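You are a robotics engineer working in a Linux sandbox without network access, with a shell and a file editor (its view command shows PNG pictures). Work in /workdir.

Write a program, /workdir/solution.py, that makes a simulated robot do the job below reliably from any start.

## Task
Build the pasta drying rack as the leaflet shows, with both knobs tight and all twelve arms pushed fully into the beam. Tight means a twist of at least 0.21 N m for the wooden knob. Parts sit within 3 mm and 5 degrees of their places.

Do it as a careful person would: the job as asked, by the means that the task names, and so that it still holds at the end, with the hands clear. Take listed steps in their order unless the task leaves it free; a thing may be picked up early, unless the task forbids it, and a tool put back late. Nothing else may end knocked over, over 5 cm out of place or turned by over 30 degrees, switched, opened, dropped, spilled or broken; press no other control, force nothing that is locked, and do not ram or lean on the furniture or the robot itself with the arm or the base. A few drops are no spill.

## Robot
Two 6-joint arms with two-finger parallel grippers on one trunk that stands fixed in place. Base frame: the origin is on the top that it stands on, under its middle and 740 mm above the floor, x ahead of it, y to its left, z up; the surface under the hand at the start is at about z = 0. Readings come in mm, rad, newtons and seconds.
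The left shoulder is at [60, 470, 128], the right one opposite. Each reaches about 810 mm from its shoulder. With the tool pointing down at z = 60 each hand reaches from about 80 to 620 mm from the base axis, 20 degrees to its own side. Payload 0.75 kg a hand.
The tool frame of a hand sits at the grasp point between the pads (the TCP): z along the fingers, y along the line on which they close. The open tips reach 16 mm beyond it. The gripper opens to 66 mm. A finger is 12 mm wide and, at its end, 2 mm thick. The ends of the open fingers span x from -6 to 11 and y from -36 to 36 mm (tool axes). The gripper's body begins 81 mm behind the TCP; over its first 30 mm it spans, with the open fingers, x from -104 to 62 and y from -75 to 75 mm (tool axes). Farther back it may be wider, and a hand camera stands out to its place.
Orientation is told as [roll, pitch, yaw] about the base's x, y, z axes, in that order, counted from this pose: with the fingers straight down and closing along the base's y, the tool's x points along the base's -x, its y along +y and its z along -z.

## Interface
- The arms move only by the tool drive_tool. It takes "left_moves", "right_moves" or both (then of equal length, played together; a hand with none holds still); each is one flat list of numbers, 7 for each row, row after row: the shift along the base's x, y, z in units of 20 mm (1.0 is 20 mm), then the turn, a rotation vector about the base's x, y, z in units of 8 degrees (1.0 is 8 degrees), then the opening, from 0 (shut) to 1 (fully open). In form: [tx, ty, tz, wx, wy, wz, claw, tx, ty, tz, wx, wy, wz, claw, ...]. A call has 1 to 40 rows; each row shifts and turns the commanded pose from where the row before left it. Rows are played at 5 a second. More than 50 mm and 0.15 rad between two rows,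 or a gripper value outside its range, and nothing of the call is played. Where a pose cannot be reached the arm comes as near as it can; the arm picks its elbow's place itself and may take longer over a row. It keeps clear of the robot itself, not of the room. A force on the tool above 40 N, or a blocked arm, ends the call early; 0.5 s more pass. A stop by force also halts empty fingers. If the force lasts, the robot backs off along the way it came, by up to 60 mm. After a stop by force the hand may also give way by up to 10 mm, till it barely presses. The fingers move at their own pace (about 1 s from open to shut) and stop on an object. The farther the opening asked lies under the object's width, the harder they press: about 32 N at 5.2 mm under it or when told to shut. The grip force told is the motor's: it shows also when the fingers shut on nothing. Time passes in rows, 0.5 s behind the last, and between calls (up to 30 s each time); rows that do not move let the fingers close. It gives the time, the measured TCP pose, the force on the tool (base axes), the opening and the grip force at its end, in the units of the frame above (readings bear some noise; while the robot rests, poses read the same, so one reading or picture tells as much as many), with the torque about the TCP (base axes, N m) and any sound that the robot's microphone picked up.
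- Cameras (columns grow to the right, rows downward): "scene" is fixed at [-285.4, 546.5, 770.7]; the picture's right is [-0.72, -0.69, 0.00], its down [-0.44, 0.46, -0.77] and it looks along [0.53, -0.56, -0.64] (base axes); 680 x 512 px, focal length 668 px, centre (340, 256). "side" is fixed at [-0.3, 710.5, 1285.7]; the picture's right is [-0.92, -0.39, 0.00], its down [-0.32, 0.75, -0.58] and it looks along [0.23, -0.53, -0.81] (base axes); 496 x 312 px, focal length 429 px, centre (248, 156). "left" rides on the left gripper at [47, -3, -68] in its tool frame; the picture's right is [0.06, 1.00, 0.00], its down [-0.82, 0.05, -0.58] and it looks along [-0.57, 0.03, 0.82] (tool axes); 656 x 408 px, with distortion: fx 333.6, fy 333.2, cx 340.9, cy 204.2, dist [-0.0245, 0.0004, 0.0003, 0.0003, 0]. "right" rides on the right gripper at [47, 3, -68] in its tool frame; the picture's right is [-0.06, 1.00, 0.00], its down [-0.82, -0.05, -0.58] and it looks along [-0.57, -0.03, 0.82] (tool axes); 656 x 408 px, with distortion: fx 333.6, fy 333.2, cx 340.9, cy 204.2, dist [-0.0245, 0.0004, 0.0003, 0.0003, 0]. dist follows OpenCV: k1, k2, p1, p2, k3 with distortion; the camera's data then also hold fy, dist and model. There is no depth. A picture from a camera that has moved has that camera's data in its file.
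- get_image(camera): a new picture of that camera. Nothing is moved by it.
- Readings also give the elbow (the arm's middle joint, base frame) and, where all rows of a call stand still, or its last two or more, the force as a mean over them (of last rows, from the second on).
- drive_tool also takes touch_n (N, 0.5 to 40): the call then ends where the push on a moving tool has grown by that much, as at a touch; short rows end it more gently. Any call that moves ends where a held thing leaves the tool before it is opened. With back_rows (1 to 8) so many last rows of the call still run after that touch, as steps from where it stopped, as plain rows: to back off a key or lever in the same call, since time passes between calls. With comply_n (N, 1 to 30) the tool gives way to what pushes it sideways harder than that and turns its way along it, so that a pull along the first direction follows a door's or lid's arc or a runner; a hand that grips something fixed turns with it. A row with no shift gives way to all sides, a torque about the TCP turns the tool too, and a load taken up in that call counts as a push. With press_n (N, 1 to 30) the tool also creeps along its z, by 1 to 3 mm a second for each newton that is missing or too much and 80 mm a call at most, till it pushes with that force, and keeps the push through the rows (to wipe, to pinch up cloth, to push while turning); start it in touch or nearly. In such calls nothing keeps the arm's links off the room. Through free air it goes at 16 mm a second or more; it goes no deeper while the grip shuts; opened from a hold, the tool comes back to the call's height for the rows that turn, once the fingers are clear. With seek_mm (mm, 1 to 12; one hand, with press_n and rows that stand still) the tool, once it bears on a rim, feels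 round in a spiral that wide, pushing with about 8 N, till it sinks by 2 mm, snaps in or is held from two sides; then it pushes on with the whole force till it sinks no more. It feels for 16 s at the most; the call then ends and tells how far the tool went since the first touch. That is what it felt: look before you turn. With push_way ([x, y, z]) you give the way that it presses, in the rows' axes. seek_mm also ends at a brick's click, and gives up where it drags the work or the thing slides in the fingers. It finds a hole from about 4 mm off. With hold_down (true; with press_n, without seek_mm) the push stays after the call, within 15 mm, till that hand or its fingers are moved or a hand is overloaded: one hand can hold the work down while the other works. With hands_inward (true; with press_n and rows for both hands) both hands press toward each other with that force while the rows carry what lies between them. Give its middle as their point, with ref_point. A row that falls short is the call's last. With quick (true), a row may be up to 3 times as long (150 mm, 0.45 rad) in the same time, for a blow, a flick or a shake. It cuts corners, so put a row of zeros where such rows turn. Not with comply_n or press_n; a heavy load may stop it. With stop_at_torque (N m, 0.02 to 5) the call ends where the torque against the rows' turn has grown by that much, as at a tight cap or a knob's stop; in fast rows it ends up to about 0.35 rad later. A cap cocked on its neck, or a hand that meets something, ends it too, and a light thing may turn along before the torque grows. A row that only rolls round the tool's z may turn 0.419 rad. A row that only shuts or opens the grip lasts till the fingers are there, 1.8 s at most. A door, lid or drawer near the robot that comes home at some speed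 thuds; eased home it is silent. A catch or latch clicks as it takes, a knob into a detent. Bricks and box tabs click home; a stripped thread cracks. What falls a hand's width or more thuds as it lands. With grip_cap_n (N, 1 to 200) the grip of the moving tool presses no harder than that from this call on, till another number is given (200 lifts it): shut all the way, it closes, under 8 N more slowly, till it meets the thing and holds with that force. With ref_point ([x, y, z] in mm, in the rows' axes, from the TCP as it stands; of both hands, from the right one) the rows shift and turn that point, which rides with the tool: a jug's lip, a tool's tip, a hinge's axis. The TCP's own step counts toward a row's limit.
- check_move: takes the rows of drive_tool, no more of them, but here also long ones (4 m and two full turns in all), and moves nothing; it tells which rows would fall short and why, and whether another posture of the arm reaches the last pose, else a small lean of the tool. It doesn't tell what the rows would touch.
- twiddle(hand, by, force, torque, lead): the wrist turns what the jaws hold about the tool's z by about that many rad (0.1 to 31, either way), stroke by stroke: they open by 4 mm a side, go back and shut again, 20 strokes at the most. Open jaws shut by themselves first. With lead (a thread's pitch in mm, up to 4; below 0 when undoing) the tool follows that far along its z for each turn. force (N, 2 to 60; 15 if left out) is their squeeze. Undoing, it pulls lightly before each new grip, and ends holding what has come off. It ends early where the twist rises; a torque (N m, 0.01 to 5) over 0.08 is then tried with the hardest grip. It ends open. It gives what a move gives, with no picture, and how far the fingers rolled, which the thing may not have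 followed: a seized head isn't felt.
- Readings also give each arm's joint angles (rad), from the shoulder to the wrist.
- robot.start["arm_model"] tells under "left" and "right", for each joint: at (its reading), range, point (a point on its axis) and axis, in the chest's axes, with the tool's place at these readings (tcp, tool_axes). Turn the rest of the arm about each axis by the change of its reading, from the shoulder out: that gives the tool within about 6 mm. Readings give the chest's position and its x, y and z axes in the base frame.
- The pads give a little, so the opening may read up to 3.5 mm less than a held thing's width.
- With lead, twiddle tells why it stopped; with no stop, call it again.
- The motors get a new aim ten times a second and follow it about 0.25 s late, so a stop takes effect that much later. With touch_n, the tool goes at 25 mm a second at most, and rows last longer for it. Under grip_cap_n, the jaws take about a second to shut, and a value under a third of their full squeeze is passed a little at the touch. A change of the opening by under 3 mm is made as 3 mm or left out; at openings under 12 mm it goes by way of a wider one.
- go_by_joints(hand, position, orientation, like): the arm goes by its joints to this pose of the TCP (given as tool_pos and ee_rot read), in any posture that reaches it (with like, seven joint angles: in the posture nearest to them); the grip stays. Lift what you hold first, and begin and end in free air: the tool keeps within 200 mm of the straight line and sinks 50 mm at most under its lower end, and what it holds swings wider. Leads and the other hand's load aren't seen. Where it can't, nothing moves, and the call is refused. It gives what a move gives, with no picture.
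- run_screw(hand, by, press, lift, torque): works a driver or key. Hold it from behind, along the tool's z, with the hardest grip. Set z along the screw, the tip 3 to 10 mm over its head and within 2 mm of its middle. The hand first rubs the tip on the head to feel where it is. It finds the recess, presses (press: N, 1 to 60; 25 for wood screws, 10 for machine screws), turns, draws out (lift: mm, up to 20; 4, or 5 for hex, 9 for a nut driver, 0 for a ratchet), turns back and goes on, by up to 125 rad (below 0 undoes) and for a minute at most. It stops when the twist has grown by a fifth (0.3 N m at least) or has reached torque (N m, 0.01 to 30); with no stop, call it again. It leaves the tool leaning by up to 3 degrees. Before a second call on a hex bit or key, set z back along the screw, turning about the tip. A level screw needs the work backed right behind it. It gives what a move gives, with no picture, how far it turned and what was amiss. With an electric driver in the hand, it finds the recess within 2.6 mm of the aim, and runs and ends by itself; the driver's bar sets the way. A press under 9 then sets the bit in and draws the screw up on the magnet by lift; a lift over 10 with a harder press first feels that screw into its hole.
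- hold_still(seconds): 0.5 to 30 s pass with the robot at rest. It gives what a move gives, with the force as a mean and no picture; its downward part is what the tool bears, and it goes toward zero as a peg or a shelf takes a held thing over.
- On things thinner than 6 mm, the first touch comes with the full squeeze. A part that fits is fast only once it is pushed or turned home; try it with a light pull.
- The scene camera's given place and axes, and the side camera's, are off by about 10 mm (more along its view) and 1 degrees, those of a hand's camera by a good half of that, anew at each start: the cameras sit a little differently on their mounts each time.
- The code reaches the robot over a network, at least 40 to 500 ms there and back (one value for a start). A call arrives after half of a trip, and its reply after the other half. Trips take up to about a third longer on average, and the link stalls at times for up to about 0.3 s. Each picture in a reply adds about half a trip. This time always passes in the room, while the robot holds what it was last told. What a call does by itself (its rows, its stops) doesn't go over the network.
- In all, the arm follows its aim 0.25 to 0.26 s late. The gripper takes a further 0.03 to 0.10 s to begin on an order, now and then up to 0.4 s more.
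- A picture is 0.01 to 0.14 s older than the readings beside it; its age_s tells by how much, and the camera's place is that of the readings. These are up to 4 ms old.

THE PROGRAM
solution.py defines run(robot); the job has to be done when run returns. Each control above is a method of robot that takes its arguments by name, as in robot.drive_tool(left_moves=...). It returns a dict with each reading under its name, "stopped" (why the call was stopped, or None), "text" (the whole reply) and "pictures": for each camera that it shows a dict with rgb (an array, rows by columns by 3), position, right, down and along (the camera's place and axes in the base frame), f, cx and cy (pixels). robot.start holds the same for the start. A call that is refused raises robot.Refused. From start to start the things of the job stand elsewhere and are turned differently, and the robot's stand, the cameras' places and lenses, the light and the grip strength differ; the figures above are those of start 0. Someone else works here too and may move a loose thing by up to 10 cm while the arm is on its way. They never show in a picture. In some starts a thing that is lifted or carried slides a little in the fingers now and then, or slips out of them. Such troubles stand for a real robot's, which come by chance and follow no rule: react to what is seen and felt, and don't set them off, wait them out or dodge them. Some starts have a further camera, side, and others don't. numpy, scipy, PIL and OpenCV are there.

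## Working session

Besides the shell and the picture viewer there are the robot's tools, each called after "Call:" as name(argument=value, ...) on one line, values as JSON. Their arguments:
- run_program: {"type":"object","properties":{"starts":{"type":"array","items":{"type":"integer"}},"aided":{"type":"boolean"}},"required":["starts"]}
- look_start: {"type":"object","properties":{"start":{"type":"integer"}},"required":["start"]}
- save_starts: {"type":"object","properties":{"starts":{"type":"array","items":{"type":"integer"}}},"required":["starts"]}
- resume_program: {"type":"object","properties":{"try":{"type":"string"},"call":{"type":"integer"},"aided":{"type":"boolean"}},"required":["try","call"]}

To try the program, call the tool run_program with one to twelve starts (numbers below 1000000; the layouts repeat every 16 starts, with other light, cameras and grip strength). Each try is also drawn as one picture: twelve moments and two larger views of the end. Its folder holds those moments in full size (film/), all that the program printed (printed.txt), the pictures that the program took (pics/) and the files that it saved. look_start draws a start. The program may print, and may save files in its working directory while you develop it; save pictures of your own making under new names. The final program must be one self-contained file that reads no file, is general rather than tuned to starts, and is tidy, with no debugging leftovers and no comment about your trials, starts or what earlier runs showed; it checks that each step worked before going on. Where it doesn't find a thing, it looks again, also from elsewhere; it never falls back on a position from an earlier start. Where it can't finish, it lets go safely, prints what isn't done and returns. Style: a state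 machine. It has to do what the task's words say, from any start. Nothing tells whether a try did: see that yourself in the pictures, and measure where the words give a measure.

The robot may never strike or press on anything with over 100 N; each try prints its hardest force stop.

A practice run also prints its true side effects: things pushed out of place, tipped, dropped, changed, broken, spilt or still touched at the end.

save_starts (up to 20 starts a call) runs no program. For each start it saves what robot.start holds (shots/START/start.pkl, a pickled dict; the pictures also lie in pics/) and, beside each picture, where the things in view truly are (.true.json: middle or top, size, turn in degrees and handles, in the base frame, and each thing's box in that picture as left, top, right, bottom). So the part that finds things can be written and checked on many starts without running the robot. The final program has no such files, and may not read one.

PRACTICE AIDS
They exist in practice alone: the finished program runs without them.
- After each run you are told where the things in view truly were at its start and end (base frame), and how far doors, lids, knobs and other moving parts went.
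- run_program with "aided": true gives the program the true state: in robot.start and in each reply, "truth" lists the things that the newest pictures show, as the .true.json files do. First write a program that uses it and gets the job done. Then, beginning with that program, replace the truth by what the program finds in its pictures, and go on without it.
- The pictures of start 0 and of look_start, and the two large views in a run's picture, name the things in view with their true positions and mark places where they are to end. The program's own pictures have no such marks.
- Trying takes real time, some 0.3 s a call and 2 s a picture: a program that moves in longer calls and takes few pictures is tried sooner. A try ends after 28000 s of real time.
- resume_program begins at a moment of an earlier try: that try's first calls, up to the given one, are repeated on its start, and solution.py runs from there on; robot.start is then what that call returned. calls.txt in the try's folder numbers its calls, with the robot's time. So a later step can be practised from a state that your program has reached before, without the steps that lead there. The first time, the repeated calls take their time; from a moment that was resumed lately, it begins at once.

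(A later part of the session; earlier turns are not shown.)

```bash
cd /workdir && ls && wc -l src/* && cat src/head.txt && cat dev/build.py && cat dev/e26.py
```

```text
dev
pics
runs
shots
solution.py
src
start0
tmp
   101 src/a_geometry.py
   147 src/b_shapes.py
   265 src/c_match.py
    72 src/d_arm.py
   118 src/e_belief.py
   175 src/f_hand.py
   188 src/g_room.py
   346 src/h_sight.py
     1 src/head.txt
   134 src/i_motion.py
   395 src/j_plan.py
   370 src/k_skills.py
   280 src/l_job.py
  2592 total
"""Builds the pasta drying rack."""
"""build.py final | build.py MAIN.py [checkpoint]"""
import sys, glob, re, base64
def source(dev):
    text = '\n\n'.join(open(f).read() for f in sorted(glob.glob('/workdir/src/[a-z]_*.py')))
    lines = [l for l in text.split('\n') if not (l.endswith('# dev') and (not dev or l.startswith('from ')))]
    imports = sorted({l for l in lines if re.match(r'(import|from) ', l)}, key=lambda l: (l.startswith('from'), l))
    body = re.sub(r'\n{4,}', '\n\n\n', '\n'.join(l for l in lines if l not in imports)).strip('\n')
    return open('/workdir/src/head.txt').read() + '\n'.join(imports) + '\n\n\n' + body + '\n'
if __name__ == '__main__':
    if sys.argv[1] == 'final': text = source(False)
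    else:
        text = source(True) + open('/workdir/dev/harness.py').read() + open(sys.argv[1]).read()
        if len(sys.argv) > 2:
            text += '\nRESUME_AT = %d\nRESUME = %r\n' % (int(re.findall(r'c(\d+)\.pkl', sys.argv[2])[0]), base64.b85encode(open(sys.argv[2], 'rb').read()))
        else: text += '\nRESUME_AT = 0\nRESUME = None\n'
    compile(text, 'solution.py', 'exec')
    open('/workdir/solution.py', 'w').write(text); print(len(text.split('\n')), 'lines')
def main(robot, job):
    job = job or Job(robot)
    try: job.run()
    finally: print([(i, t[:50]) for i, s in enumerate(job.seats) for t in s.troubles[:4]], 'mends', sum(s.mends for s in job.seats))
```

```bash
cd /workdir && cat src/l_job.py
```

```text
from k_skills import *  # dev


# ---------------------------------------------------------------- the job

BIG = ('base', 'beam', 'post', 'foot')
SPOTS = ((170, -250, 0), (340, -530, 0), (600, -540, 0), (330, 0, 0), (380, 220, 0), (600, 220, 0), (130, 130, 0))
PATIENCE = 8   # troubles with one part before the job is given up


class Job(Skills):
    """The state machine. Each state is a method that gives the name of the next one."""

    def __init__(self, robot):
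        super().__init__(robot)
        self.planner, self.seats, self.rng = Planner(self.room), seats(), np.random.default_rng(0)
        self.state, self.seat, self.plan, self.entry, self.inspected = 'survey', self.seats[0], None, None, False

    def run(self):
        while self.state is not None:
            note('checkpoint', self)  # dev
            note('STATE', self.state, self.seat.kind, self.seats.index(self.seat))  # dev
            try:
                self.state = getattr(self, self.state)()
            except Trouble as trouble:
                note('TROUBLE', trouble)  # dev
                self.seat.troubles.append(str(trouble))
                self.state = 'recover' if len(self.seat.troubles) < PATIENCE else 'finish'

    # -- helpers

    def view(self, hand, point, distance, **options):
        """Takes in all that shows round a point of the table. Between them, the SPOTS cover all of it."""
        if self.face(hand, np.array(point, float), distance, **options):
            sight = self.photograph(hand.name)
            sight.follow_fingers(hand)
            for part, seen in sight.follow_all(self.room.parts).items():
                mistaken = seen is False or seen and not part.fit.proven(0.5, 0.15)
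                if mistaken and self.state == 'survey':
                    self.room.forget(part)
            sight.discover(COUNTS, tumbled=bool(self.seat.troubles))

    def loose(self, kind=None):
        return [part for part in self.room.parts if part.seat is None and part.kind != 'base' and kind in (None, part.kind)]

    def in_the_way(self, keep_free):
        solids = Solids(keep_free)
        return [part for part in self.loose() for balls in [part.balls(part.world)]
                if solids.distance(balls[:, :3], balls[:, 3]) < 10]

    def detour(self, part):
        self.seat.detours += 1
        if self.seat.detours > 2 * PATIENCE:
            raise Trouble(f'the {part.kind} cannot be put where it should')

    def park(self, part):
        self.detour(part)
        seat = next(seat for seat in self.seats if seat.kind == part.kind and not seat.part)
        self.plan = min(self.planner.aside(part, rest, seat) for rest in self.planner.rests(part))
        if not self.plan:
            self.room.forget(part)
            raise Trouble(f'no hand can take the {part.kind}')
        return 'set_aside'

    def free(self, hand):
        """Empties a hand without dropping anything, and takes it off what it touches."""
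        part = hand.load
        if part is not None:
            self.grip(hand, 0)
        if part is None:
            self.draw_back(hand)
        elif part.seat is not None:
            self.let_go(hand, part.seat)
        elif hand.gap > hand.width - 5:
            holder = self.room.all(self.seat.holder)[0].world
            entering = part.kind == 'arm' and norm(part.place - (holder @ self.seat.T)[:3, 3]) < 50
            self.glide(hand, shift(*(holder[:3, :3] @ self.seat.way * -25 if entering else 35 * EZ)) @ hand.tool.world, 0.2)
            self.lay_down(hand, hand.origin)
            self.room.forget(part)
        else:
            self.room.forget(part)
            hand.load = None
            self.draw_back(hand)

    def find_rack(self, hand):
        """Makes sure of where the rack stands, however it may have been pushed."""
        base = self.room.base
        for _ in range(4):
            hand.opening = OPEN
            self.face(hand, base.place, 330, way=self.rng.normal((0, -0.6 * hand.side, -1), 0.2))
            sight = self.photograph(hand.name)
            if sight.follow(base, (base, flat(base.T, 8, 4))) or sight.follow(base, (base, flat(base.T, 40, 10))):
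                self.unsettle()
                sight.follow_all([part for part in self.room.parts if part is not base])
                return
        raise Trouble('the base of the rack is nowhere to be seen')

    def way_in(self, rank):
        """The easiest way, or a later one, to lead the load into its seat as it now lies in the fingers."""
        entries = self.planner.entries(self.plan, self.seat)
        if not entries:
            raise Trouble(f'the {self.seat.kind} cannot be led in with this grasp')
        return entries[rank % len(entries)]

    def push_home(self):
        plan = self.planner.poking(self.seat)
        if not plan:
            raise Trouble(f'no hand can push the {self.seat.kind} home')
        if plan.hand is not self.seat.hand:
            self.rest(self.seat.hand)
        self.poke(plan, self.seat)

    # -- states

    def survey(self):
        room, pictures = self.room, self.robot.start['pictures']
        scene = Sight(room, 'scene', pictures['scene'])
        scene.find_leaflet()
        scene.discover(BIG)
        scene.find_walls()
        for hand in room.hands[::-1]:
            Sight(room, hand.name, pictures[hand.name]).follow_fingers(hand)
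            hand.opening = 30
            self.view(hand, (330, -80 + 70 * hand.side, 0), 310)
            hand.opening = OPEN
            self.view(hand, (330, -60 + 100 * hand.side, 0), 280, unlike=hand.q)
            for spot in SPOTS:
                if hand.side * spot[1] > 0:
                    self.view(hand, spot, 350)
            self.rest(hand)
        scene.find_walls()
        room.find_trays()
        room.hints[:0] = [(kind, [spot]) for kind in COUNTS for spot in SPOTS]
        note('FOUND', [len(room.all(k)) for k in COUNTS], room.back_wall, room.right_wall)  # dev
        return 'choose'

    def search(self):
        """Looks for a missing part at the next place that promises it."""
        kind, marks = self.room.hints.pop()
        spot = np.mean(marks, 0)
        hand = self.room.hands[int(spot[1] < self.rng.uniform(-150, 50))]
        self.rest(self.room.other(hand))
        hand.opening = OPEN
        distance = self.rng.uniform(1, 1.5) * (150 if kind == 'knob' and len(marks) > 1 else 260)
        self.view(hand, spot, distance, way=self.rng.normal(-EZ, 0.15), unlike=hand.q, marks=marks)
        return 'choose'

    def choose(self):
        """Decides what to do next for the first seat that isn't done."""
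        room = self.room
        if all(seat.done for seat in self.seats):
            return 'finish' if self.inspected else 'inspect'
        self.seat = seat = next(seat for seat in self.seats if not seat.done)
        room.hints = [(kind, spot) for kind, spot in room.hints if room.missing(kind)]
        if room.hints:
            return 'search'
        if seat.part is not None:
            return 'check'
        for kind in ('base', seat.kind):
            if room.missing(kind) and not self.loose(kind):
                room.hints, room.glimpses = [(kind, [spot]) for spot in SPOTS], []
                raise Trouble(f'a part is nowhere to be seen: {kind}')
        if seat.kind == 'foot':
            for part in self.in_the_way([(SHAPES['foot'], room.base.world @ seat.T)]):
                return self.park(part)
        if (seat.kind == 'beam' or seat.holder == 'beam' and seat.troubles) and not self.planner.rack_is_handy():
            for part in self.in_the_way(each for T in self.planner.course('beam') for each in rack_at(T)):
                return self.park(part)
            return 'shift_rack'
        self.plan = min(self.planner.direct(part, seat) for part in self.loose(seat.kind))
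        if not self.plan:
            return self.park(self.rng.choice(self.loose(seat.kind)))
        return 'fetch'

    def shift_rack(self):
        self.detour(self.room.base)
        plan = self.planner.dragging(WORK_PLACE)
        if not plan:
            raise Trouble('no hand can move the rack')
        self.rest(self.room.other(plan.hand))
        self.drag(plan)
        return 'choose'

    def set_aside(self):
        self.take(self.plan)
        self.lay_down(self.plan.hand, self.plan.goal)
        return 'choose'

    def fetch(self):
        self.take(self.plan)
        return 'insert'

    def insert(self):
        seat, plan, first = self.seat, self.plan, self.way_in(0)
        self.go(plan.hand, plan.hand.posture(first.hover))
        self.call_helper(first)
        for attempt in range(4):
            self.entry = self.way_in(attempt // 2)
            self.entry.eyes = first.eyes
            if self.enter(self.entry, 1 + attempt % 2 * self.rng.uniform(1, 3)):
                seat.part, seat.hand, seat.grasp = plan.part, plan.hand, inv(seat.T) @ plan.goal @ plan.grasp
                seat.mends, plan.part.seat = 0, seat
                return 'fasten'
        raise Trouble(f'the {seat.kind} does not go in')

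    def fasten(self):
        entry, seat, self.inspected = self.entry, self.seat, False
        if seat.kind == 'knob':
            self.bear(entry, (*entry.offset()[:2], -4), force=(0, 0, -2))
            self.screw(seat.hand, seat, FREE_RUN)
        self.let_go(seat.hand, seat)
        if seat.kind == 'foot':
            self.push_home()
        return 'check'

    def check(self):
        seat, error, limit = self.seat, None, min(2.0 + 0.3 * self.seat.mends, 2.9)
        for error in self.readings(seat):
            if error < limit:
                break
        if error is None or (error > limit and seat.kind == 'foot' and seat.mends == 3):
            self.room.forget(seat.part)
            seat.part, seat.tight = None, False
            raise Trouble(f'the {seat.kind} is not in its seat')
        if error > limit or (seat.kind == 'knob' and not seat.tight):
            return 'mend'
        seat.done = True
        self.expect(seat)
        if seat.kind == 'knob' and all(each.done for each in self.seats if each.kind == 'knob'):
            self.clamp()
        return 'choose'

    def mend(self):
        seat, self.inspected = self.seat, False
        seat.mends += 1
        if seat.mends % 4 == 0:
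            raise Trouble(f'the {seat.kind} does not go home')
        self.rest(self.room.other(seat.hand))
        if seat.kind == 'knob':
            self.screw_on(seat.hand, seat)
        elif seat.kind == 'arm':
            self.slide_on(seat.hand, seat)
        else:
            self.push_home()
        return 'check'

    def inspect(self):
        """Has every arm checked once more, since work on one may have shaken another."""
        for seat in self.seats:
            seat.done = seat.kind != 'arm'
        self.inspected = True
        return 'choose'

    def recover(self):
        hands = sorted(self.room.hands, key=lambda hand: hand.load is not None)
        for hand in hands:
            self.free(hand)
            self.rest(hand)
        if not self.room.missing('base'):
            self.find_rack(self.room.hands[1 - len(self.seat.troubles) // 2 % 2])
        return 'choose'

    def finish(self):
        """Leaves the hands empty and clear, and tells what isn't done."""
        for hand in sorted(self.room.hands, key=lambda hand: hand.load is not None) * 2:
            try:
                self.free(hand)
                self.rest(hand)
            except Trouble as trouble:
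                print(f'The {hand.name} hand is not clear yet: {trouble}.')
        undone = [seat.kind for seat in self.seats if not seat.done]
        if undone:
            counts = ', '.join(f'{undone.count(kind)} x {kind}' for kind in dict.fromkeys(undone))
            print(f'Given up, since {self.seat.troubles[-1]}. Not fitted: {counts}.')
        else:
            print('The rack is built.')


def run(robot):
    Job(robot).run()
```

```bash
cd /workdir && cat src/h_sight.py
```

```text
from g_room import *  # dev


# ---------------------------------------------------------------- finding and following parts in pictures

SIZES = {'base': (270, 70, 30), 'beam': (270, 40, 26), 'post': (215, 30, 30), 'foot': (160, 30, 30),
         'arm': (150, 10, 24), 'knob': (25, 25, 22)}
DARK_KINDS = ('foot', 'beam')
RESTS = {'base': [shift(z=15)],
         'beam': [shift(z=13), pose(rx(np.pi / 2), (0, 0, 20))],
         'post': [shift(8, 0, 15), pose(rz(np.pi), (-8, 0, 15))],
         'foot': [pose(rx(k * np.pi / 2), (0, 0, 15)) for k in range(4)],
         'arm': [shift(z=19), shift(z=5)],
         'knob': [shift(z=11), *(pose(rz(k * np.pi / 8) @ ry(np.pi / 2), 14 * EZ) for k in range(16)), pose(rx(np.pi), 17 * EZ)]}
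FINGER_MASK = np.array([(8.7, 0, 15.9), (8.7, 1.8, 15.9), (18, 22.5, -30.4), (18, 70, -30.4), (-23.5, 70, -44.4),
                        (-23.5, 6.1, -44.4), (-1.5, 0, 15.9)])
FIT_NOISE = spread(0.15, 0.08)
CELL = 2.5     # mm, of the maps that show the table from above
VAGUE = 12.0   # mm of doubt about a part's place, from which on other things may be mistaken for it


def flat(T, mm, degrees):
    """The covariance, in its own axes, of a thing at T that may have slid and turned on the table."""
    return turned(spread((mm, mm, 0.01), (0.001, 0.001, degrees)), T[:3, :3])


def propped(T):
    """The covariance, in its own axes, of a long thing at T that may lie on or against something."""
    lift, tip = np.r_[7 * T[2, :3], 0, 0, 0], np.r_[0, 0, 0, 5 * DEG * np.cross(T[2, :3], EX)]
    return np.outer(lift, lift) + np.outer(tip, tip)


def lies(kind, T, tumbled):
    """The poses in which a part may lie at a place T of the table, and the freedom that it has in each."""
    if not tumbled:
        return [(T @ rest, 0.0) for rest in RESTS[kind][:2 if kind == 'post' else 1]]
    if kind in ('knob', 'base'):
        return [(T @ rest, 0.0) for rest in RESTS[kind]]
    rolls = (0,) if kind == 'arm' else (0, -28, 28)
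    props = [np.eye(4)] + [pose(ry(pitch * DEG) @ rx(roll * DEG), 20 * EZ) for pitch in (0, -12, 12) for roll in rolls]
    poses = [T @ shift(*rest[:3, 3]) @ prop @ pose(rest[:3, :3]) for rest in RESTS[kind] for prop in props]
    return [(each, propped(each) + spread(0, (7, 0, 0))) for each in poses]


class Sight(View):
    """A picture together with what is known of the room."""

    def __init__(self, room, name, picture):
        super().__init__(picture)
        self.room, self.belief, self.camera = room, room.belief, room.cameras[name]
        self.name = name  # dev
        self.tones = None
        mask = np.zeros((self.h, self.w), np.uint8)
        back = inv(self.camera.world)
        balls = [(np.linspace((0, 0, 20), (-180, 0, 585), 30), np.r_[50, 45, 40, np.full(27, 30)])]
        for hand in room.hands:
            if hand.camera is self.camera:
                for side in (-1, 1):
                    corners = apply(inv(self.camera.T), (FINGER_MASK + (0, hand.gap / 2, 0)) * (1, side, 1))
                    cv2.fillPoly(mask, [np.round(self.project(corners)).astype(np.int32)], 1)
            else:
                (centres,), radii = hand.balls(hand.q[None], hand.gap)
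                balls.append((centres, radii))
        for centres, radii in balls:
            for centre, radius in zip(apply(back, centres), radii):
                if centre[2] > radius:
                    across = unit(np.cross(centre, EX))
                    rim = [centre + 1.05 * radius * rmat(a * unit(centre)) @ across for a in np.arange(10) * np.pi / 5]
                    cv2.fillConvexPoly(mask, np.round(self.project(np.array(rim))).astype(np.int32), 1)
        self.hidden = cv2.dilate(mask, np.ones((7, 7))) > 0

    # -- following what is known

    def screens(self, shape, T, part=None):
        """The other parts that may hide some of a shape at T."""
        camera = self.camera.world
        points = apply(T, outline_points(shape, inv(T)[:3, 3], self.f, 10.0)[0])
        backs = [(other.shape, inv(other.world) @ camera) for other in self.room.parts if other is not part]
        return [(other, back) for other, back in backs if blocked(other, back[:3, 3], apply(back, points), -6).any()]

    def share(self, shape, T, part=None):
        """How many points of the shape's outline show, and what share of all that is."""
        eye = inv(T)[:3, 3]
        whole = np.count_nonzero(~blocked(shape, eye, outline_points(shape, eye, self.f)[0]))
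        count = Outline(self, shape, T).count and Outline(self, shape, T, self.screens(shape, T, part)).count
        return count, count / max(whole, 1)

    def follow(self, part, doubt=None):
        """Takes in where a known part shows. True if it is there, False if not, None if the picture can't tell.

        `doubt` is a node and a covariance: how that node may have moved since it was last seen."""
        T, J = self.belief.relative(self.camera, part)
        count, share = self.share(part.shape, T, part)
        if count < 12 or (count < 24 and share < 0.5):
            return None
        covariance, screens = J @ self.belief.P @ J.T + 4 * FIT_NOISE, self.screens(part.shape, T, part)
        noise = self.noise(part.kind, T)
        fit = match(self, part.shape, T, covariance, screens)
        shown = fit.proven(0.5)
        if np.trace(covariance[:3, :3]) > VAGUE ** 2:
            shown = share > 0.25 and fit.proven(0.85, 0.5) and self.filled(part.kind, fit.T) > 0.6
        steady = shown and self.belief.surprise(self.camera, part, fit, noise) < 30
        wider = None  # dev
        if doubt is not None and (share > 0.25 or doubt[0].parent is not None):
            node, moved = doubt
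            wider = match(self, part.shape, T, covariance + J[:, node.index] @ moved @ J[:, node.index].T, screens)
            if wider.proven(0.6) and (not steady or (wider.score > fit.score + 0.03
                                                     and self.belief.surprise(self.camera, part, wider, noise) > 25)):
                self.belief.loosen(node, moved)
                fit, steady = wider, True
        note('follow', self, part, fit, T, steady, fit is not None and doubt is not None and fit is wider)  # dev
        if not steady:
            return False if share > 0.3 and not shown else None
        self.belief.measure(self.camera, part, fit, noise)
        part.fit = fit
        if part.seat is None:
            part.sense += self.sense(part.kind, fit.T, screens)
            note('  sense', part.sense) if part.kind == 'post' else None  # dev
        return bool(part.sense > 0)

    def sense(self, kind, T, screens=()):
        """How much better the picture bears out the ends of a post at T than those of one that lies the other way."""
        if kind != 'post':
            return SURE
        outlines = [Outline(self, SHAPES[kind], T @ pose(rz(turn)), screens) for turn in (0, np.pi)]
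        this, other = ((self.bears_out(each) - 0.6) @ (np.abs(each.points[:, 0]) > 104) if each.count else 0 for each in outlines)
        return this - other

    def noise(self, kind, T):
        """The errors that all edges of a fitted shape share."""
        ray = T[:3, :3].T @ T[:3, 3]
        blur = 0.3 * norm(ray) / self.f
        covariance, scale = FIT_NOISE + spread(blur, 0), (0.2 + blur) / SIZES.get(kind, [40])[0]
        if kind == 'leaflet':
            covariance = spread(3, 2)
        if kind in ('post', 'foot', 'beam') and min(np.abs(np.abs(ray[1:]) - 15)) < 0.4 * blur * norm(ray):
            covariance[3, 3] += (blur / 3) ** 2   # the edges of a side that shows as a sliver can't be told apart
        covariance[:3, :3] += np.outer(ray, ray) * scale ** 2
        return covariance

    def follow_all(self, parts):
        """Follows the parts, those that show best first."""
        back = inv(self.camera.world)
        ranked = sorted(parts, key=lambda part: -Outline(self, part.shape, back @ part.world).count)
        return {part: self.follow(part) for part in ranked}

    def follow_fingers(self, hand):
        """Takes in where the fingers show to their own camera."""
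        hidden, self.hidden = self.hidden, np.zeros_like(self.hidden)
        T, covariance = self.belief.predict(hand.camera, hand.tool)
        fit = match(self, finger_shape(hand.gap), T, covariance + FIT_NOISE)
        self.hidden, self.maps = hidden, {}
        note('fingers', self, hand, fit, T)  # dev
        if fit.support > 0.7:
            self.belief.measure(hand.camera, hand.tool, fit, spread(0.3, 0.2))

    # -- finding what is not known

    def from_above(self, image, x, y, z):
        """The image's values at points of the room, and whether each of them shows."""
        points = apply(inv(self.camera.world), np.stack(np.broadcast_arrays(x, y, z), -1))
        pixels = self.project(points).astype(np.float32)
        shown = self.shows(pixels.reshape(-1, 2), 1).reshape(pixels.shape[:-1]) & (points[..., 2] > 30)
        return cv2.remap(image, pixels, None, cv2.INTER_LINEAR), shown

    def tone(self):
        """Each pixel's lightness, warmth and yellowness, compared with the table's."""
        if self.tones is None:
            colours = cv2.GaussianBlur(self.smooth, (0, 0), 0.8) + 1
            samples, shown = self.from_above(colours, *np.mgrid[0:620:6, -600:330:6], 0)
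            samples = samples[shown] if shown.sum() > 50 else colours[~self.hidden]
            redness = samples[:, 0] / samples[:, 1]
            relative = colours / np.median(samples[redness > 0.88 * np.percentile(redness, 70)], 0)
            light = relative.mean(2)
            self.tones = np.log(light), relative @ [1, 0, -1] / (light + 0.15), relative @ [-0.62, 1, -0.38] / (light + 0.15)
        return self.tones

    def likeness(self, kind):
        """How much each pixel looks like the wood of this kind of part, from 0 to 1."""
        light, warmth, yellow = self.tone()
        if kind in DARK_KINDS:
            image = np.clip(-yellow / 0.045, -0.3, 1.2)
        else:
            image = (np.clip(yellow / 0.025, -0.5, 1.2) + np.clip(light / 0.45, -0.2, 1)) / 2
        return np.where((warmth > -0.3) & (np.abs(yellow) < 0.2), image, 0).astype(np.float32)

    def silhouette(self, shape, T):
        mask = np.zeros((self.h, self.w), np.uint8)
        points = apply(T, outline_points(shape, inv(T)[:3, 3], self.f)[0])
        points = points[points[:, 2] > 30]
        if len(points) > 2:
            cv2.fillConvexPoly(mask, cv2.convexHull(np.round(self.project(points)).astype(np.int32)), 1)
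        return mask

    def unexplained(self, kind, parts):
        """The likeness of all but these parts and the leaflet."""
        image, back = self.likeness(kind), inv(self.camera.world)
        for part in parts + [self.room.leaflet] * (self.room.leaflet is not None):
            image[cv2.dilate(self.silhouette(part.shape, back @ part.world), np.ones((3, 3))) > 0] = 0
        return image

    def filled(self, kind, T, image=None):
        """The share of a part at T that has the colour it should."""
        image = self.likeness(kind) if image is None else image
        pixels = self.project(apply(T, SHAPES[kind].balls()[:, :3]))
        u, v = np.round(pixels[self.shows(pixels)]).astype(int).T
        return float((cv2.blur(image, (3, 3))[v, u] > 0.25).mean()) if len(u) else 0.0

    def runs_on(self, kind, T, image):
        """Whether the colour of an arm at T goes on past one of its ends: then it truly lies nearer."""
        pixels = self.project(apply(T, np.outer([-80, -66, 80, 66], EX)))
        values = cv2.remap(cv2.blur(image, (3, 3)), pixels[None].astype(np.float32), None, cv2.INTER_LINEAR)[0]
        return kind == 'arm' and any(values[::2] > np.maximum(0.7 * values[1::2], 0.25))

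    def stands_out(self, kind, T, image):
        """Whether a part at T is as light and warm as its wood, and little round it has its colour too."""
        light, warmth, _ = self.tone()
        inside, warm = self.silhouette(SHAPES[kind], T), warmth > (-0.2 if kind in DARK_KINDS else -0.04)
        ring = (cv2.dilate(inside, np.ones((11, 11))) > cv2.dilate(inside, np.ones((7, 7)))) & ~self.hidden
        inside = (inside > 0) & ~self.hidden
        spill = (cv2.blur(image * warm, (3, 3))[ring] > 0.55 * np.median(image[inside])).mean()
        lighter = np.median(light[inside]) - np.median(light[ring])
        self.stats = 'warm %.2f spill %.2f lighter %.2f' % (warm[inside].mean(), spill, lighter)  # dev
        return warm[inside].mean() > 0.5 and spill < (0.1 if kind == 'knob' else 0.25) and (kind in DARK_KINDS or lighter > 0)

    def find_walls(self):
        """The table ends where its redness does, a little short of the walls."""
        redness = cv2.blur(np.log((self.smooth[..., 0] + 4) / (self.smooth[..., 1] + 4)), (3, 3))
        table, beyond = (np.median(values[shown]) for low, high in ((100, 500), (820, 950))
                         for values, shown in [self.from_above(redness, *np.mgrid[low:high:6, -600:600:6], 0)])
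        votes = (redness > (table + beyond) / 2) - np.float32(0.25)
        if self.room.leaflet is not None:
            votes[self.silhouette(SHAPES['leaflet'], inv(self.camera.world) @ self.room.leaflet.world) > 0] = 0
        for wall, (x, y) in (('back_wall', np.mgrid[560:950:2, -600:600:4]), ('right_wall', np.mgrid[-500:-880:-2, 100:640:4][::-1])):
            end = np.argmax(np.cumsum(np.multiply(*self.from_above(votes, x, y, 0)).sum(1)))
            setattr(self.room, wall, float((x + 8 if wall == 'back_wall' else y - 8)[end, 0]))

    def find_leaflet(self):
        """The white sheet that leans behind the kit."""
        light, warmth, _ = self.tone()
        white = ((light > 0.3) & (warmth < -0.28)).astype(np.float32)
        x, y = (v.reshape(-1, 1) for v in np.mgrid[350:750:8, -500:250:8])
        across, up = (v.ravel() for v in np.meshgrid([-235, -195, -100, 0, 100, 195, 235], [-0.1, 0.04, 0.3, 0.6, 0.95, 1.1]))
        inside = (np.abs(across) < 210) & (up > 0) & (up < 1)
        values, shown = self.from_above(white, x + 148.5 * up, y + across, 257 * up + 0 * x)
        votes = ((values - 0.5) * shown) @ np.where(inside, 1.0, -1.0)
        best = np.argmax(votes)
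        T = shift(x[best, 0], y[best, 0])
        fit = self.try_pose('leaflet', T, flat(T, 12, 3))
        if fit.support > 0.55:
            self.room.leaflet = self.enter('leaflet', fit, T)

    def candidates(self, kind, image, most):
        """Poses on the table at which a patch of the part's size and tone shows."""
        room, (length, width, height) = self.room, SIZES[kind]
        x, y = np.mgrid[-40:room.back_wall + 20:CELL, room.right_wall - 30:room.left_bound + 60:CELL]
        values, shown = self.from_above(image, x, y, height - 6)
        values, middle = values * shown, np.array([x.mean(), y.mean()])
        size = int(np.hypot(*values.shape))
        inner = [int(v / CELL / 2) * 2 + 1 for v in (width, length)]
        outer = [v + 8 for v in inner]
        found = []
        for angle in np.arange(-np.pi / 2, np.pi / 2, np.pi if kind == 'knob' else 5 * DEG):
            R = rz(angle)[:2, :2]
            warp = np.column_stack([R[::-1, ::-1], ((np.array(values.shape) - 1) / 2 - R @ [size / 2, size / 2])[::-1]])
            chart = cv2.warpAffine(values, warp, (size, size), flags=cv2.INTER_LINEAR | cv2.WARP_INVERSE_MAP)
            score = (cv2.blur(chart, inner) - cv2.blur(chart, outer)) / (1 - np.prod(inner) / np.prod(outer))
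            body, aside = cv2.blur(chart, inner), inner[0] + 2
            score = np.minimum(score, 1.5 * (body - np.maximum(np.roll(body, aside, 1), np.roll(body, -aside, 1))))
            for i, j in zip(*np.nonzero((score > 0.25) & (score == cv2.dilate(score, np.ones((9, 9)))))):
                found.append((score[i, j], pose(rz(angle), (*(middle + R @ [i - size / 2, j - size / 2] * CELL), 0))))
        kept = []
        for _, T in sorted(found, key=lambda each: -each[0]):
            if len(kept) < most and all((np.abs(between(K, T)[:2]) > (0.6 * length, width + 8)).any() for K in kept):
                kept.append(T)
        return kept

    def try_pose(self, kind, T, freedom):
        """Fits a part that shows near where it would if it rested at T."""
        camera, doubt = self.belief.predict(None, self.camera)
        seen = inv(camera) @ T
        tilt = np.sqrt(np.trace(doubt[3:, 3:]) / 3)
        ray = seen[:3, :3].T @ seen[:3, 3]
        covariance = freedom + spread(0.2, tilt / DEG)
        covariance[:3, :3] += np.outer(ray, ray) * tilt ** 2
        return match(self, SHAPES[kind], seen, covariance, self.screens(SHAPES[kind], seen))

    def enter(self, kind, fit, rest, freedom=0.0):
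        """Makes a newly found part known. But for the given freedom, it lies as high and as level as the pose `rest`."""
        covariance = flat(rest, 60, 0.1 if kind == 'knob' and abs(rest[2, 2]) > 0.5 else 20) + spread(0.15, 0.05) + freedom
        part = self.belief.add(Part(kind, rest, None), covariance)
        self.belief.measure(self.camera, part, fit, self.noise(kind, fit.T))
        return part

    def discover(self, kinds, tumbled=False):
        """Looks for the parts of these kinds that are not known yet. What has tumbled may lie on other parts."""
        room = self.room
        for kind in filter(room.missing, kinds):
            image = self.unexplained(kind, [part for part in room.parts
                                            if not tumbled or (part.kind in DARK_KINDS) == (kind in DARK_KINDS)])
            guesses = [lies(kind, T, tumbled) for T in self.candidates(kind, image, room.missing(kind) + 3)]
            upright = [[(T, 0.0)] for T in room.last_seen.get(kind, ()) if abs(T[2, 0]) > 0.9]
            for choices in guesses + upright:
                fit, *lie = self.best_lie(kind, choices, 5, 2.5, image)
                note('candidate', self, kind, fit, lie[0], image)  # dev
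                if self.convincing(kind, fit, image) and self.stands_out(kind, fit.T, image):
                    self.admit(kind, fit, *lie)
            if tumbled and kind == 'post' and room.missing(kind) and not room.missing('base'):
                self.discover_on_base(kind)

    def discover_on_base(self, kind):
        """Looks for a part that has fallen on the rack's base, from which only its edges tell it."""
        image = self.unexplained(kind, self.room.all(kind))
        rests = [self.room.base.world @ pose(rz(turn * DEG), (x, 0, 30)) for x in (-60, 0, 60) for turn in range(0, 360, 20)]
        fit, *lie = self.best_lie(kind, [(rest, 0.3 * propped(rest)) for rest in rests], 25, 8, image)
        note('candidate', self, kind, fit, lie[0], image)  # dev
        if self.convincing(kind, fit, image):
            self.admit(kind, fit, *lie)

    def best_lie(self, kind, choices, mm, degrees, image):
        """The best fit of a part near any of these poses, each with its freedom; and that pose and freedom."""
        def merit(fit):
            return (fit.score + 0.1 * np.sign(self.sense(kind, fit.T)) - self.runs_on(kind, fit.T, image)
                    - (self.filled(kind, fit.T, image) < 0.3))

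        return max(((self.try_pose(kind, rest, flat(rest, mm, degrees) + freedom), rest, freedom) for rest, freedom in choices),
                   key=lambda each: merit(each[0]))

    def convincing(self, kind, fit, image):
        """Whether a fit has the edges and the colour of a part, where nothing else is."""
        centres = apply(self.camera.world @ fit.T, SHAPES[kind].balls()[:, :3])
        self.stats = ''  # dev
        return (fit.support > 0.8 and self.filled(kind, fit.T) > 0.8 and self.filled(kind, fit.T, image) > 0.55
                and Solids((part.shape, part.world) for part in self.room.parts).distance(centres, 0.0) > 0)

    def admit(self, kind, fit, rest, freedom):
        """Makes a part known if it shows beyond doubt. Else its place is to be looked at once more."""
        share = self.share(SHAPES[kind], fit.T)[1]
        enough = 0.65 if len(fit.ends) == 2 and fit.proven(0.9, 0.7) else 0.85
        whole = share > enough and fit.proven(0.75, 0.25) and (kind == 'knob' or len(fit.ends) == 2)
        note('  sense found', self.sense(kind, fit.T), whole) if kind == 'post' else None  # dev
        if whole and self.room.missing(kind) and self.sense(kind, fit.T) >= SURE:
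            self.room.parts.append(self.enter(kind, fit, rest, freedom))
            note('ADMIT', self.name, kind, self.room.parts[-1].index.start // 6, 'p%.2f' % fit.proof, np.array(fit.ends))  # dev
        elif share > 0.4:
            self.room.glimpse(kind, apply(self.camera.world @ fit.T, np.outer([-0.5, 0.5], SIZES[kind][0] * EX)))
```

```bash
cd /workdir && cat src/k_skills.py
```

```text
from j_plan import *  # dev


# ---------------------------------------------------------------- taking, laying down and fitting parts

PLAY = {'foot': spread(0.25, 0.2), 'post': spread(0.2, 0.6), 'beam': spread((2, 2, 0.3), 0.6), 'knob': spread(0.5, 1),
        'arm': spread(0.3, (0.3, 0.4, 1.8))}   # of a part in its seat, at the face that has entered
SWAY = about(shift(z=-BEAM_Z), spread((0.4, 0.3, 0.6), (0.9, 0.15, 0.6)))   # of the beam, from one touch to the next
TIGHT = 0.21    # N m
STROKE = 2.7    # rad that the wrist turns to either side
FREE_RUN = 37   # rad that a knob surely turns before it meets the beam


class Skills(Body):
    """What the hands can do with a part."""

    misses = 0   # how often in a row a part was not where the fingers sought it

    def rest(self, hand):
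        if travel(hand.q, hand.home) > 80:
            self.go(hand, hand.home)

    def look(self, hand, doubted=None):
        """Takes in all that the hand's camera shows. A held part may have slid, and the doubted one may have moved.

        Gives for each part whether it is there, or None where the picture can't tell."""
        room, sight = self.room, self.photograph(hand.name)
        loads = [each.load for each in room.hands if each.load is not None]
        root = room.base if doubted is not None and doubted.seat else doubted
        near = [part for part in room.parts if part not in loads + [doubted] and norm(part.place - hand.camera.place) < 330]
        riding = [part for part in near if root is room.base and (part is root or part.parent is not None)]
        found = sight.follow_all([part for part in near if part not in riding])
        if doubted is not None:
            found[doubted] = sight.follow(doubted, (root, flat(root.world, 5, 3) + propped(root.world) * (root.kind in BACKS)))
        found.update(sight.follow_all(riding))
        for load in loads:
            slip = turned(spread((5, 0.2, 3), (0.3, 5, 0.3)), load.T[:3, :3])
            found[load] = sight.follow(load, (load, slip)) and (load.fit.proven(0.76) or load.fit.proven(0.5, 0.4))
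        return found

    def confirm(self, hand, part):
        """Makes sure of a part before the fingers. Less proof will do for one that was just looked for anew.

        From so near, a part that has moved along its length is easily mistaken."""
        needed = np.multiply((0.78, 0.4) if part.kind in ('arm', 'knob') else (0.66, 0.22), 0.85 ** self.misses)
        before, seen = part.world, self.look(hand, part)[part]
        if not (seen and part.fit.proven(*needed) and abs(between(before, part.world)[0]) < 9 * (1 + self.misses)):
            self.lose(part, f'the {part.kind} is not where it was')

    def lose(self, part, why):
        self.misses += 1
        if part.seat is None:
            self.room.forget(part)
        raise Trouble(why)

    def clasp(self, hand, part, grasp):
        """Closes the fingers on a part."""
        near = grasp @ shift(z=-30)
        self.room.shunned.append(part.world @ grasp)
        hand.opening, hand.width = OPEN, 26 if part.kind == 'beam' and abs(grasp[2, 1]) > 0.7 else WIDTHS[part.kind]
        self.go(hand, hand.posture(part.world @ grasp @ shift(z=-STANDOFF)))
        self.confirm(hand, part)
        hand.opening = jaws(hand.width)
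        self.glide(hand, part.world @ near)
        self.settle(hand, part.world @ near, 3.0)
        self.confirm(hand, part)
        self.glide(hand, part.world @ grasp @ shift(z=-2), 0.25)
        self.confirm(hand, part)
        if self.settle(hand, part.world @ grasp, 1.5) > 4:
            self.lose(part, f'something keeps the fingers from the {part.kind}')
        self.squeeze(hand, part)
        self.room.shunned.pop()
        self.misses = 0

    def holds(self, hand):
        return -5 < hand.gap - hand.width < 3

    def squeeze(self, hand, part):
        self.grip(hand, 0)
        if not self.holds(hand):
            raise Trouble(f'the fingers did not close on the {part.kind}')

    def draw_back(self, hand):
        """Takes the fingers off whatever they are near."""
        if self.room.obstacles(fixtures=False).distance(*hand.balls(hand.q[None], hand.gap)) < 12:
            self.grip(hand, min(hand.gap + 14, OPEN) if hand.opening == 0 else hand.opening)
            self.glide(hand, hand.tool.world @ shift(z=-45), 0.25)

    def hold(self, plan):
        """Closes the fingers on a part, which then rides with them."""
        hand, part = plan.hand, plan.part
        self.clasp(hand, part, plan.cant @ plan.grasp)
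        hand.origin = part.world @ plan.cant
        T = inv(plan.grasp @ step(between(hand.origin @ plan.grasp, hand.tool.world) * [1, 0, 1, 0, 1, 0]))
        self.belief.reset(part, T, turned(spread((1, 0.3, 1), (0.5, 1, 0.5)), T[:3, :3]), hand.tool)
        hand.load = part

    def take(self, plan):
        self.rest(self.room.other(plan.hand))
        self.hold(plan)
        self.glide(plan.hand, shift(z=60) @ plan.hand.tool.world)

    def drag(self, plan):
        """Slides the rack over the table by one of its posts, till its base is at the plan's goal."""
        hand, post, base = plan.hand, plan.part, self.room.base
        self.clasp(hand, post, plan.grasp)
        held = inv(base.world) @ hand.tool.world
        for _ in range(30):
            miss = between(base.world, plan.goal) * [1, 1, 0, 0, 0, 1]
            length = np.hypot(norm(miss[:2]), 110 * miss[5])
            note('  drag', six(miss), six(between(base.world @ held, hand.tool.world)))  # dev
            if length < 7:
                break
            hand.course = hand.q
            self.press(hand, base.world @ step(miss * min(1, 20 / length)) @ held, 3 * base.world[:3, :3] @ miss[:3] / length,
                       speed=0.25)
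            moved = between(base.world @ shift(*held[:3, 3]), hand.tool.world @ pose(held[:3, :3].T)) * [1, 1, 0, 0, 0, 1]
            base.T = base.T @ shift(*held[:3, 3]) @ step(moved) @ shift(*-held[:3, 3])
            self.belief.loosen(base, flat(base.T, 2, 2))
            self.look(hand, base)
        self.ease(hand)
        self.grip(hand, OPEN)
        self.glide(hand, hand.tool.world @ shift(z=-STANDOFF))
        self.belief.loosen(base, flat(base.T, 2, 2))
        self.look(hand, base)

    def lay_down(self, hand, spot):
        part = hand.load
        self.go(hand, hand.posture(shift(z=55) @ spot @ inv(part.T)))
        self.look(hand)
        self.glide(hand, shift(z=10) @ spot @ inv(part.T))
        self.settle(hand, shift(z=1) @ spot @ inv(part.T), 2.0, tries=3)
        self.grip(hand, jaws(hand.width))
        off = between(shift(*spot[:3, 3]), part.world @ pose(spot[:3, :3].T)) * [1, 1, 0, 0, 0, 1]
        T = shift(*spot[:3, 3]) @ step(off) @ pose(spot[:3, :3])
        self.belief.reset(part, T, flat(T, 2, 1.5) + FIT_NOISE)
        hand.load = None
        self.glide(hand, hand.tool.world @ shift(z=-STANDOFF))
        self.look(hand, part)

    def unsettle(self):
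        """The rack has been touched: it may have slid a little, and what stands on its base may have swayed."""
        base, light = self.room.base, not any(post.seat for post in self.room.all('post'))
        self.belief.loosen(base, flat(base.T, 1.8, 0.5) if light else flat(base.T, 0.7, 0.3))
        wobbly = [post for post in self.room.all('post') if post.parent is base]
        for post in wobbly:
            self.belief.loosen(post, about(shift(-100), spread(0.05, 0.5)))
        for beam in self.room.all('beam'):
            if beam.parent is base:
                self.belief.loosen(beam, spread((1.5, 1.5, 0.1), (0.3, 0.1, 0.8)) if wobbly else SWAY)
                self.belief.tether(beam, beam.seat.T, 15 * SWAY + spread(4, 1))
            for arm in self.room.all('arm'):
                if arm.parent is beam:
                    self.belief.loosen(arm, about(shift(-66), spread((0.2, 0.01, 0.01), (0.01, 0.05, 0.7))))

    def clamp(self):
        """With both knobs tight, the posts and the beam sway as one."""
        beam, = self.room.all('beam')
        for post in self.room.all('post'):
            self.belief.reset(post, inv(beam.seat.T) @ post.seat.T, about(shift(100), spread((0.1, 0.4, 0.4), (1.5, 0.2, 0.2))), beam)

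    def watch(self, entry, strictly=False):
        """Makes sure that the load is still held and that the rack is where it was. Strictly, no camera may doubt the load."""
        views = [self.look(hand, entry.holder) for hand in entry.eyes[::-1]]
        note('  seen', six(entry.offset()))  # dev
        for part in (entry.part, entry.holder):
            seen = [view.get(part) for view in views]
            if False in seen and (True not in seen or strictly and part is entry.part):
                raise Trouble(f'the {part.kind} is not where it should be')
        if not self.holds(entry.hand):
            raise Trouble(f'the {entry.part.kind} has slipped from the fingers')

    def bear(self, entry, place, tilt=(0, 0, 0), force=(0, 0, 0), speed=0.12):
        self.press(entry.hand, entry.tool(place, tilt), entry.push(force), entry.point, speed)
        note('  bear', np.round(place, 1), tilt, force, six(entry.offset()))  # dev

    def face_sidelong(self, hand, point, distance, swerve=0.0, **options):
        way = rz(swerve) @ unit((point - hand.stand.place) * [1, 1, 0]) - 0.5 * EZ
        hand.opening = OPEN
        return self.face(hand, point, distance, way=way, **options)

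    def call_helper(self, entry):
        """Brings the other hand to where it sees a seat from the side."""
        hand, helper = entry.hand, self.room.other(entry.hand)
        postures = [hand.posture(entry.tool(*each[:2])) for each in entry.steps]
        point, distance = (entry.mouth[:3, 3] + 20 * EZ, 230) if entry.part.kind == 'arm' else (entry.mouth[:3, 3], 160)
        if self.face_sidelong(helper, point, distance, beside=postures):
            entry.eyes.append(helper)
        self.watch(entry, strictly=entry.part.kind in DARK_KINDS)

    def enter(self, entry, vigour):
        """Leads the held part into the mouth of its seat, with so many times the usual push to the side.

        Backs out and gives False if it doesn't go in."""
        hand, (place, tilt, _) = entry.hand, entry.steps[0]
        self.glide(hand, entry.tool(place, tilt), 0.3)
        self.watch(entry)
        self.settle(hand, entry.tool(place, tilt), 1.5, entry.point, tries=2)
        entry.untouched = entry.mouth
        for to, lean, force in entry.steps[1:]:
            self.bear(entry, to, lean, np.multiply(force, (vigour, vigour, 1)))
            height = entry.offset()[2]
            if height > to[2] + 9 or (height < -4.5 and not lean[1]):
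                break
        self.unsettle()
        self.watch(entry)
        offset = entry.offset()
        note('ENTER', entry.part.kind, six(offset))  # dev
        slide = {'arm': self.slide_in, 'post': self.slide_home, 'beam': self.slide_home}.get(entry.part.kind)
        entered = entry.sunk() > (1.5 if slide else 2.1) and norm(offset[:2]) < 9 and norm(offset[3:5]) < (7 if slide else 4) * DEG
        if entered and (slide is None or slide(entry)):
            return True
        self.bear(entry, (*entry.offset()[:2], place[2] + 3 + entry.yielded), speed=0.12)
        self.unsettle()
        self.watch(entry)
        return False

    def slide_home(self, entry):
        """Pushes the held part on into its seat, harder where it sticks. Gives whether it is deep enough to be let go."""
        force, offset = 1.0, entry.offset()
        keep = 0.4 if entry.part.kind == 'beam' else 1   # the beam has made the posts lean
        while force <= 5:
            self.bear(entry, (*keep * offset[:2], max(offset[2] - 4, -entry.depth - 1)), force=(0, 0, -force), speed=0.15)
            before, offset = offset, entry.offset()
            if offset[2] < -entry.depth - 4 or norm(keep * offset[:2]) > 5:
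                break
            if before[2] - offset[2] < 1.5:
                force += 4
        self.unsettle()
        self.watch(entry)
        note('SHORT', entry.offset()[2] + entry.depth)  # dev
        return entry.sunk() > (14 if entry.part.kind == 'post' else 5)

    def slide_in(self, entry):
        """Slides a held arm on to the bottom of its hole, and gives whether it is deep enough to be let go.

        Where it binds the rack tips away. Then it is jiggled, and held low so that it draws the rack back."""
        depth, bound = entry.sunk(), False
        for _ in range(10):
            tipped = max(entry.yielded - 3, 0)
            x, z = min(0.6 * tipped, 4), tipped - np.clip(entry.depth + 2, depth + 2, depth + 5)
            way = [(x - 1.5, 0, z), (x, 1.5, z), (x + 1.5, 0, z), (x, -1.5, z)] * int(bound) + [(x, 0, z)]
            self.move(entry.hand, [entry.hand.posture(entry.tool(place)) for place in way], 0.12, entry.push(-EZ), entry.point)
            self.unsettle()
            self.watch(entry)
            gain, depth = entry.sunk() - depth, entry.sunk()
            note('  slide', bound, 'yielded %.1f depth %.1f' % (-between(entry.untouched, entry.mouth)[2], depth))  # dev
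            if not 1 < depth < entry.depth + 8:
                return False
            if gain < 1 and depth > entry.depth - (4 if bound else 2):
                break
            bound = gain < 2.5
        return depth > entry.depth / 2

    def screw(self, hand, seat, free):
        """Turns a gripped knob down its stud, stroke by stroke, till it is tight. It runs free for `free` rad."""
        borne = []
        for _ in range(14):
            self.ease(hand, force=-3 * EZ)
            quick = min(free, STROKE - hand.q[5])
            if quick > 0:
                self.roll(hand, quick)
                free -= quick
            borne.append(self.tighten(hand))
            note('TWIST', np.array(borne))  # dev
            if max(borne) > TIGHT * (1.3 if np.sum(np.array(borne) > 0.8 * TIGHT) < 3 else 1.03):
                seat.tight = True
                return
            self.ease(hand, force=-EZ)
            self.grip(hand, WIDTHS['knob'] + 16)
            self.belief.reset(seat.part, seat.T @ shift(z=free / 5), spread((0.7, 0.7, 3), 1), self.room.all('beam')[0])
            hand.load = None
            self.glide(hand, shift(z=8) @ hand.tool.world, 0.2)
            self.roll(hand, -STROKE - hand.q[5])
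            self.regrip(hand, seat)
        raise Trouble('the knob does not get tight')

    def regrip(self, hand, seat):
        beam, = self.room.all('beam')
        self.unsettle()
        if self.look(hand, beam)[beam] is False:
            raise Trouble('the beam is not where it should be')
        place = *seat.part.place[:2], (beam.world @ seat.T)[2, 3] + 10
        self.settle(hand, pose(frame(-EZ, hand.tool.world[:3, 1]), place), 1.2, tries=3)
        self.squeeze(hand, seat.part)

    def screw_on(self, hand, seat):
        """Takes up a knob that is only part way down its stud, and tightens it."""
        posture = hand.posture(pose(ry(np.pi), seat.part.place + 36 * EZ))
        posture[5], hand.width, hand.opening = -STROKE, WIDTHS['knob'], WIDTHS['knob'] + 16
        self.go(hand, posture)
        self.regrip(hand, seat)
        self.screw(hand, seat, 0)
        self.let_go(hand, seat)

    def tighten(self, hand):
        """Ends a stroke in small steps, till the knob is well tight or the fingers slip. Gives the greatest twist."""
        most, twist, tries = 0.0, 0.0, 14
        while hand.q[5] < STROKE - 0.1 and most < 1.35 * TIGHT and twist > most - 0.12 and tries:
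            snug = twist > 0.55 * TIGHT
            self.roll(hand, 0.035 if snug else 0.22, 0.02 if snug else 0.12)
            twist, tries = hand.twist, tries - snug
            most = max(most, twist)
            note('  twist %.2f %.2f' % (hand.twist, hand.torque[2]))  # dev
        return most

    def let_go(self, hand, seat):
        """Leaves a part to its holder and draws the hand back."""
        self.ease(hand)
        self.grip(hand, WIDTHS[seat.kind] + 14)
        self.expect(seat)
        hand.load = None
        self.glide(hand, hand.tool.world @ shift(z=-24 if seat.kind == 'knob' else -40))

    def expect(self, seat, short=0.0, doubt=0.0):
        """Takes a part to be about so many mm short of the bottom of its seat."""
        way = np.concatenate([seat.T[:3, :3].T @ seat.way, np.zeros(3)])
        covariance = PLAY[seat.kind] + doubt ** 2 * (np.outer(way, way) + spread(0.1, 0.05 if seat.kind == 'arm' else 0.4))
        self.belief.reset(seat.part, shift(*-short * seat.way) @ seat.rest, about(seat.face, covariance),
                          self.room.all(seat.holder)[0])

    def readings(self, seat):
        """By how many mm a part is short of its seat or askew in it, from each of a few views that show it."""
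        part, holder, way = seat.part, self.room.all(seat.holder)[0], seat.T[:3, :3].T @ seat.way
        for turn, swerve in enumerate((0, 0.5, -0.5, 0.2)):
            self.expect(seat, turn // 2 * 0.4 * seat.depth, 4)
            if seat.kind == 'arm':
                hand = seat.hand
                self.rest(self.room.other(hand))
                hand.opening = OPEN
                self.face(hand, apply(part.world, 20 * EX), 190, way=ry(swerve) @ -EZ, marks=apply(part.world, [85 * EX, -75 * EX]))
            else:
                hand = seat.hand if turn % 2 else self.room.other(seat.hand)
                if turn:
                    self.rest(self.room.other(hand))
                self.face_sidelong(hand, (part.world @ seat.face)[:3, 3] + 15 * EZ, 160, swerve)
            self.unsettle()
            found = self.look(hand, holder)
            seen = found.get(part) and found[holder] is not False
            off = between(seat.rest @ seat.face, part.T @ seat.face)
            doubt = np.sqrt(way @ self.belief.predict(holder, part)[1][:3, :3] @ way)
            note('CHECK', part.kind, seen, six(off), 'short %.1f +- %.1f' % (-off[:3] @ way, doubt), seen and 'p%.2f e%.2f' % (part.fit.proof, min(part.fit.ends, default=9)))  # dev
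            if seen and part.fit.proven(0.6):
                sure = doubt < 1.2 and part.fit.proven(0.72, 0.5 if seat.kind == 'arm' else 0.24)
                yield max(-off[:3] @ way, 40 * norm(np.cross(way, off[3:]))) if sure else seat.depth

    def poke(self, plan, seat):
        """Pushes a part down to the bottom of its seat."""
        hand, holder, clear = plan.hand, self.room.all(seat.holder)[0], 22 + STUD * (seat.kind == 'post')

        def tool(above):
            return shift(z=above) @ holder.world @ seat.T @ plan.grasp

        self.go(hand, hand.posture(tool(clear + 20)))
        self.look(hand, holder)
        self.grip(hand, 14)
        self.settle(hand, tool(clear), 1.5, tries=3)
        self.press(hand, tool(0), -12 * EZ, FINGERTIPS, 0.08)
        self.press(hand, tool(22), speed=0.2)
        self.glide(hand, tool(clear + 20))

    def slide_on(self, hand, seat):
        """Takes hold of an arm that is only part way in its hole, and slides it home."""
        plan = Plan(hand, seat.part, seat.grasp, seat.T, 0)
        self.hold(plan)
        entry = Entry(self.room, plan, seat, *ENTRIES['arm'][2])
        self.call_helper(entry)
        entry.untouched = entry.mouth
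        self.slide_in(entry)
        self.let_go(hand, seat)
```

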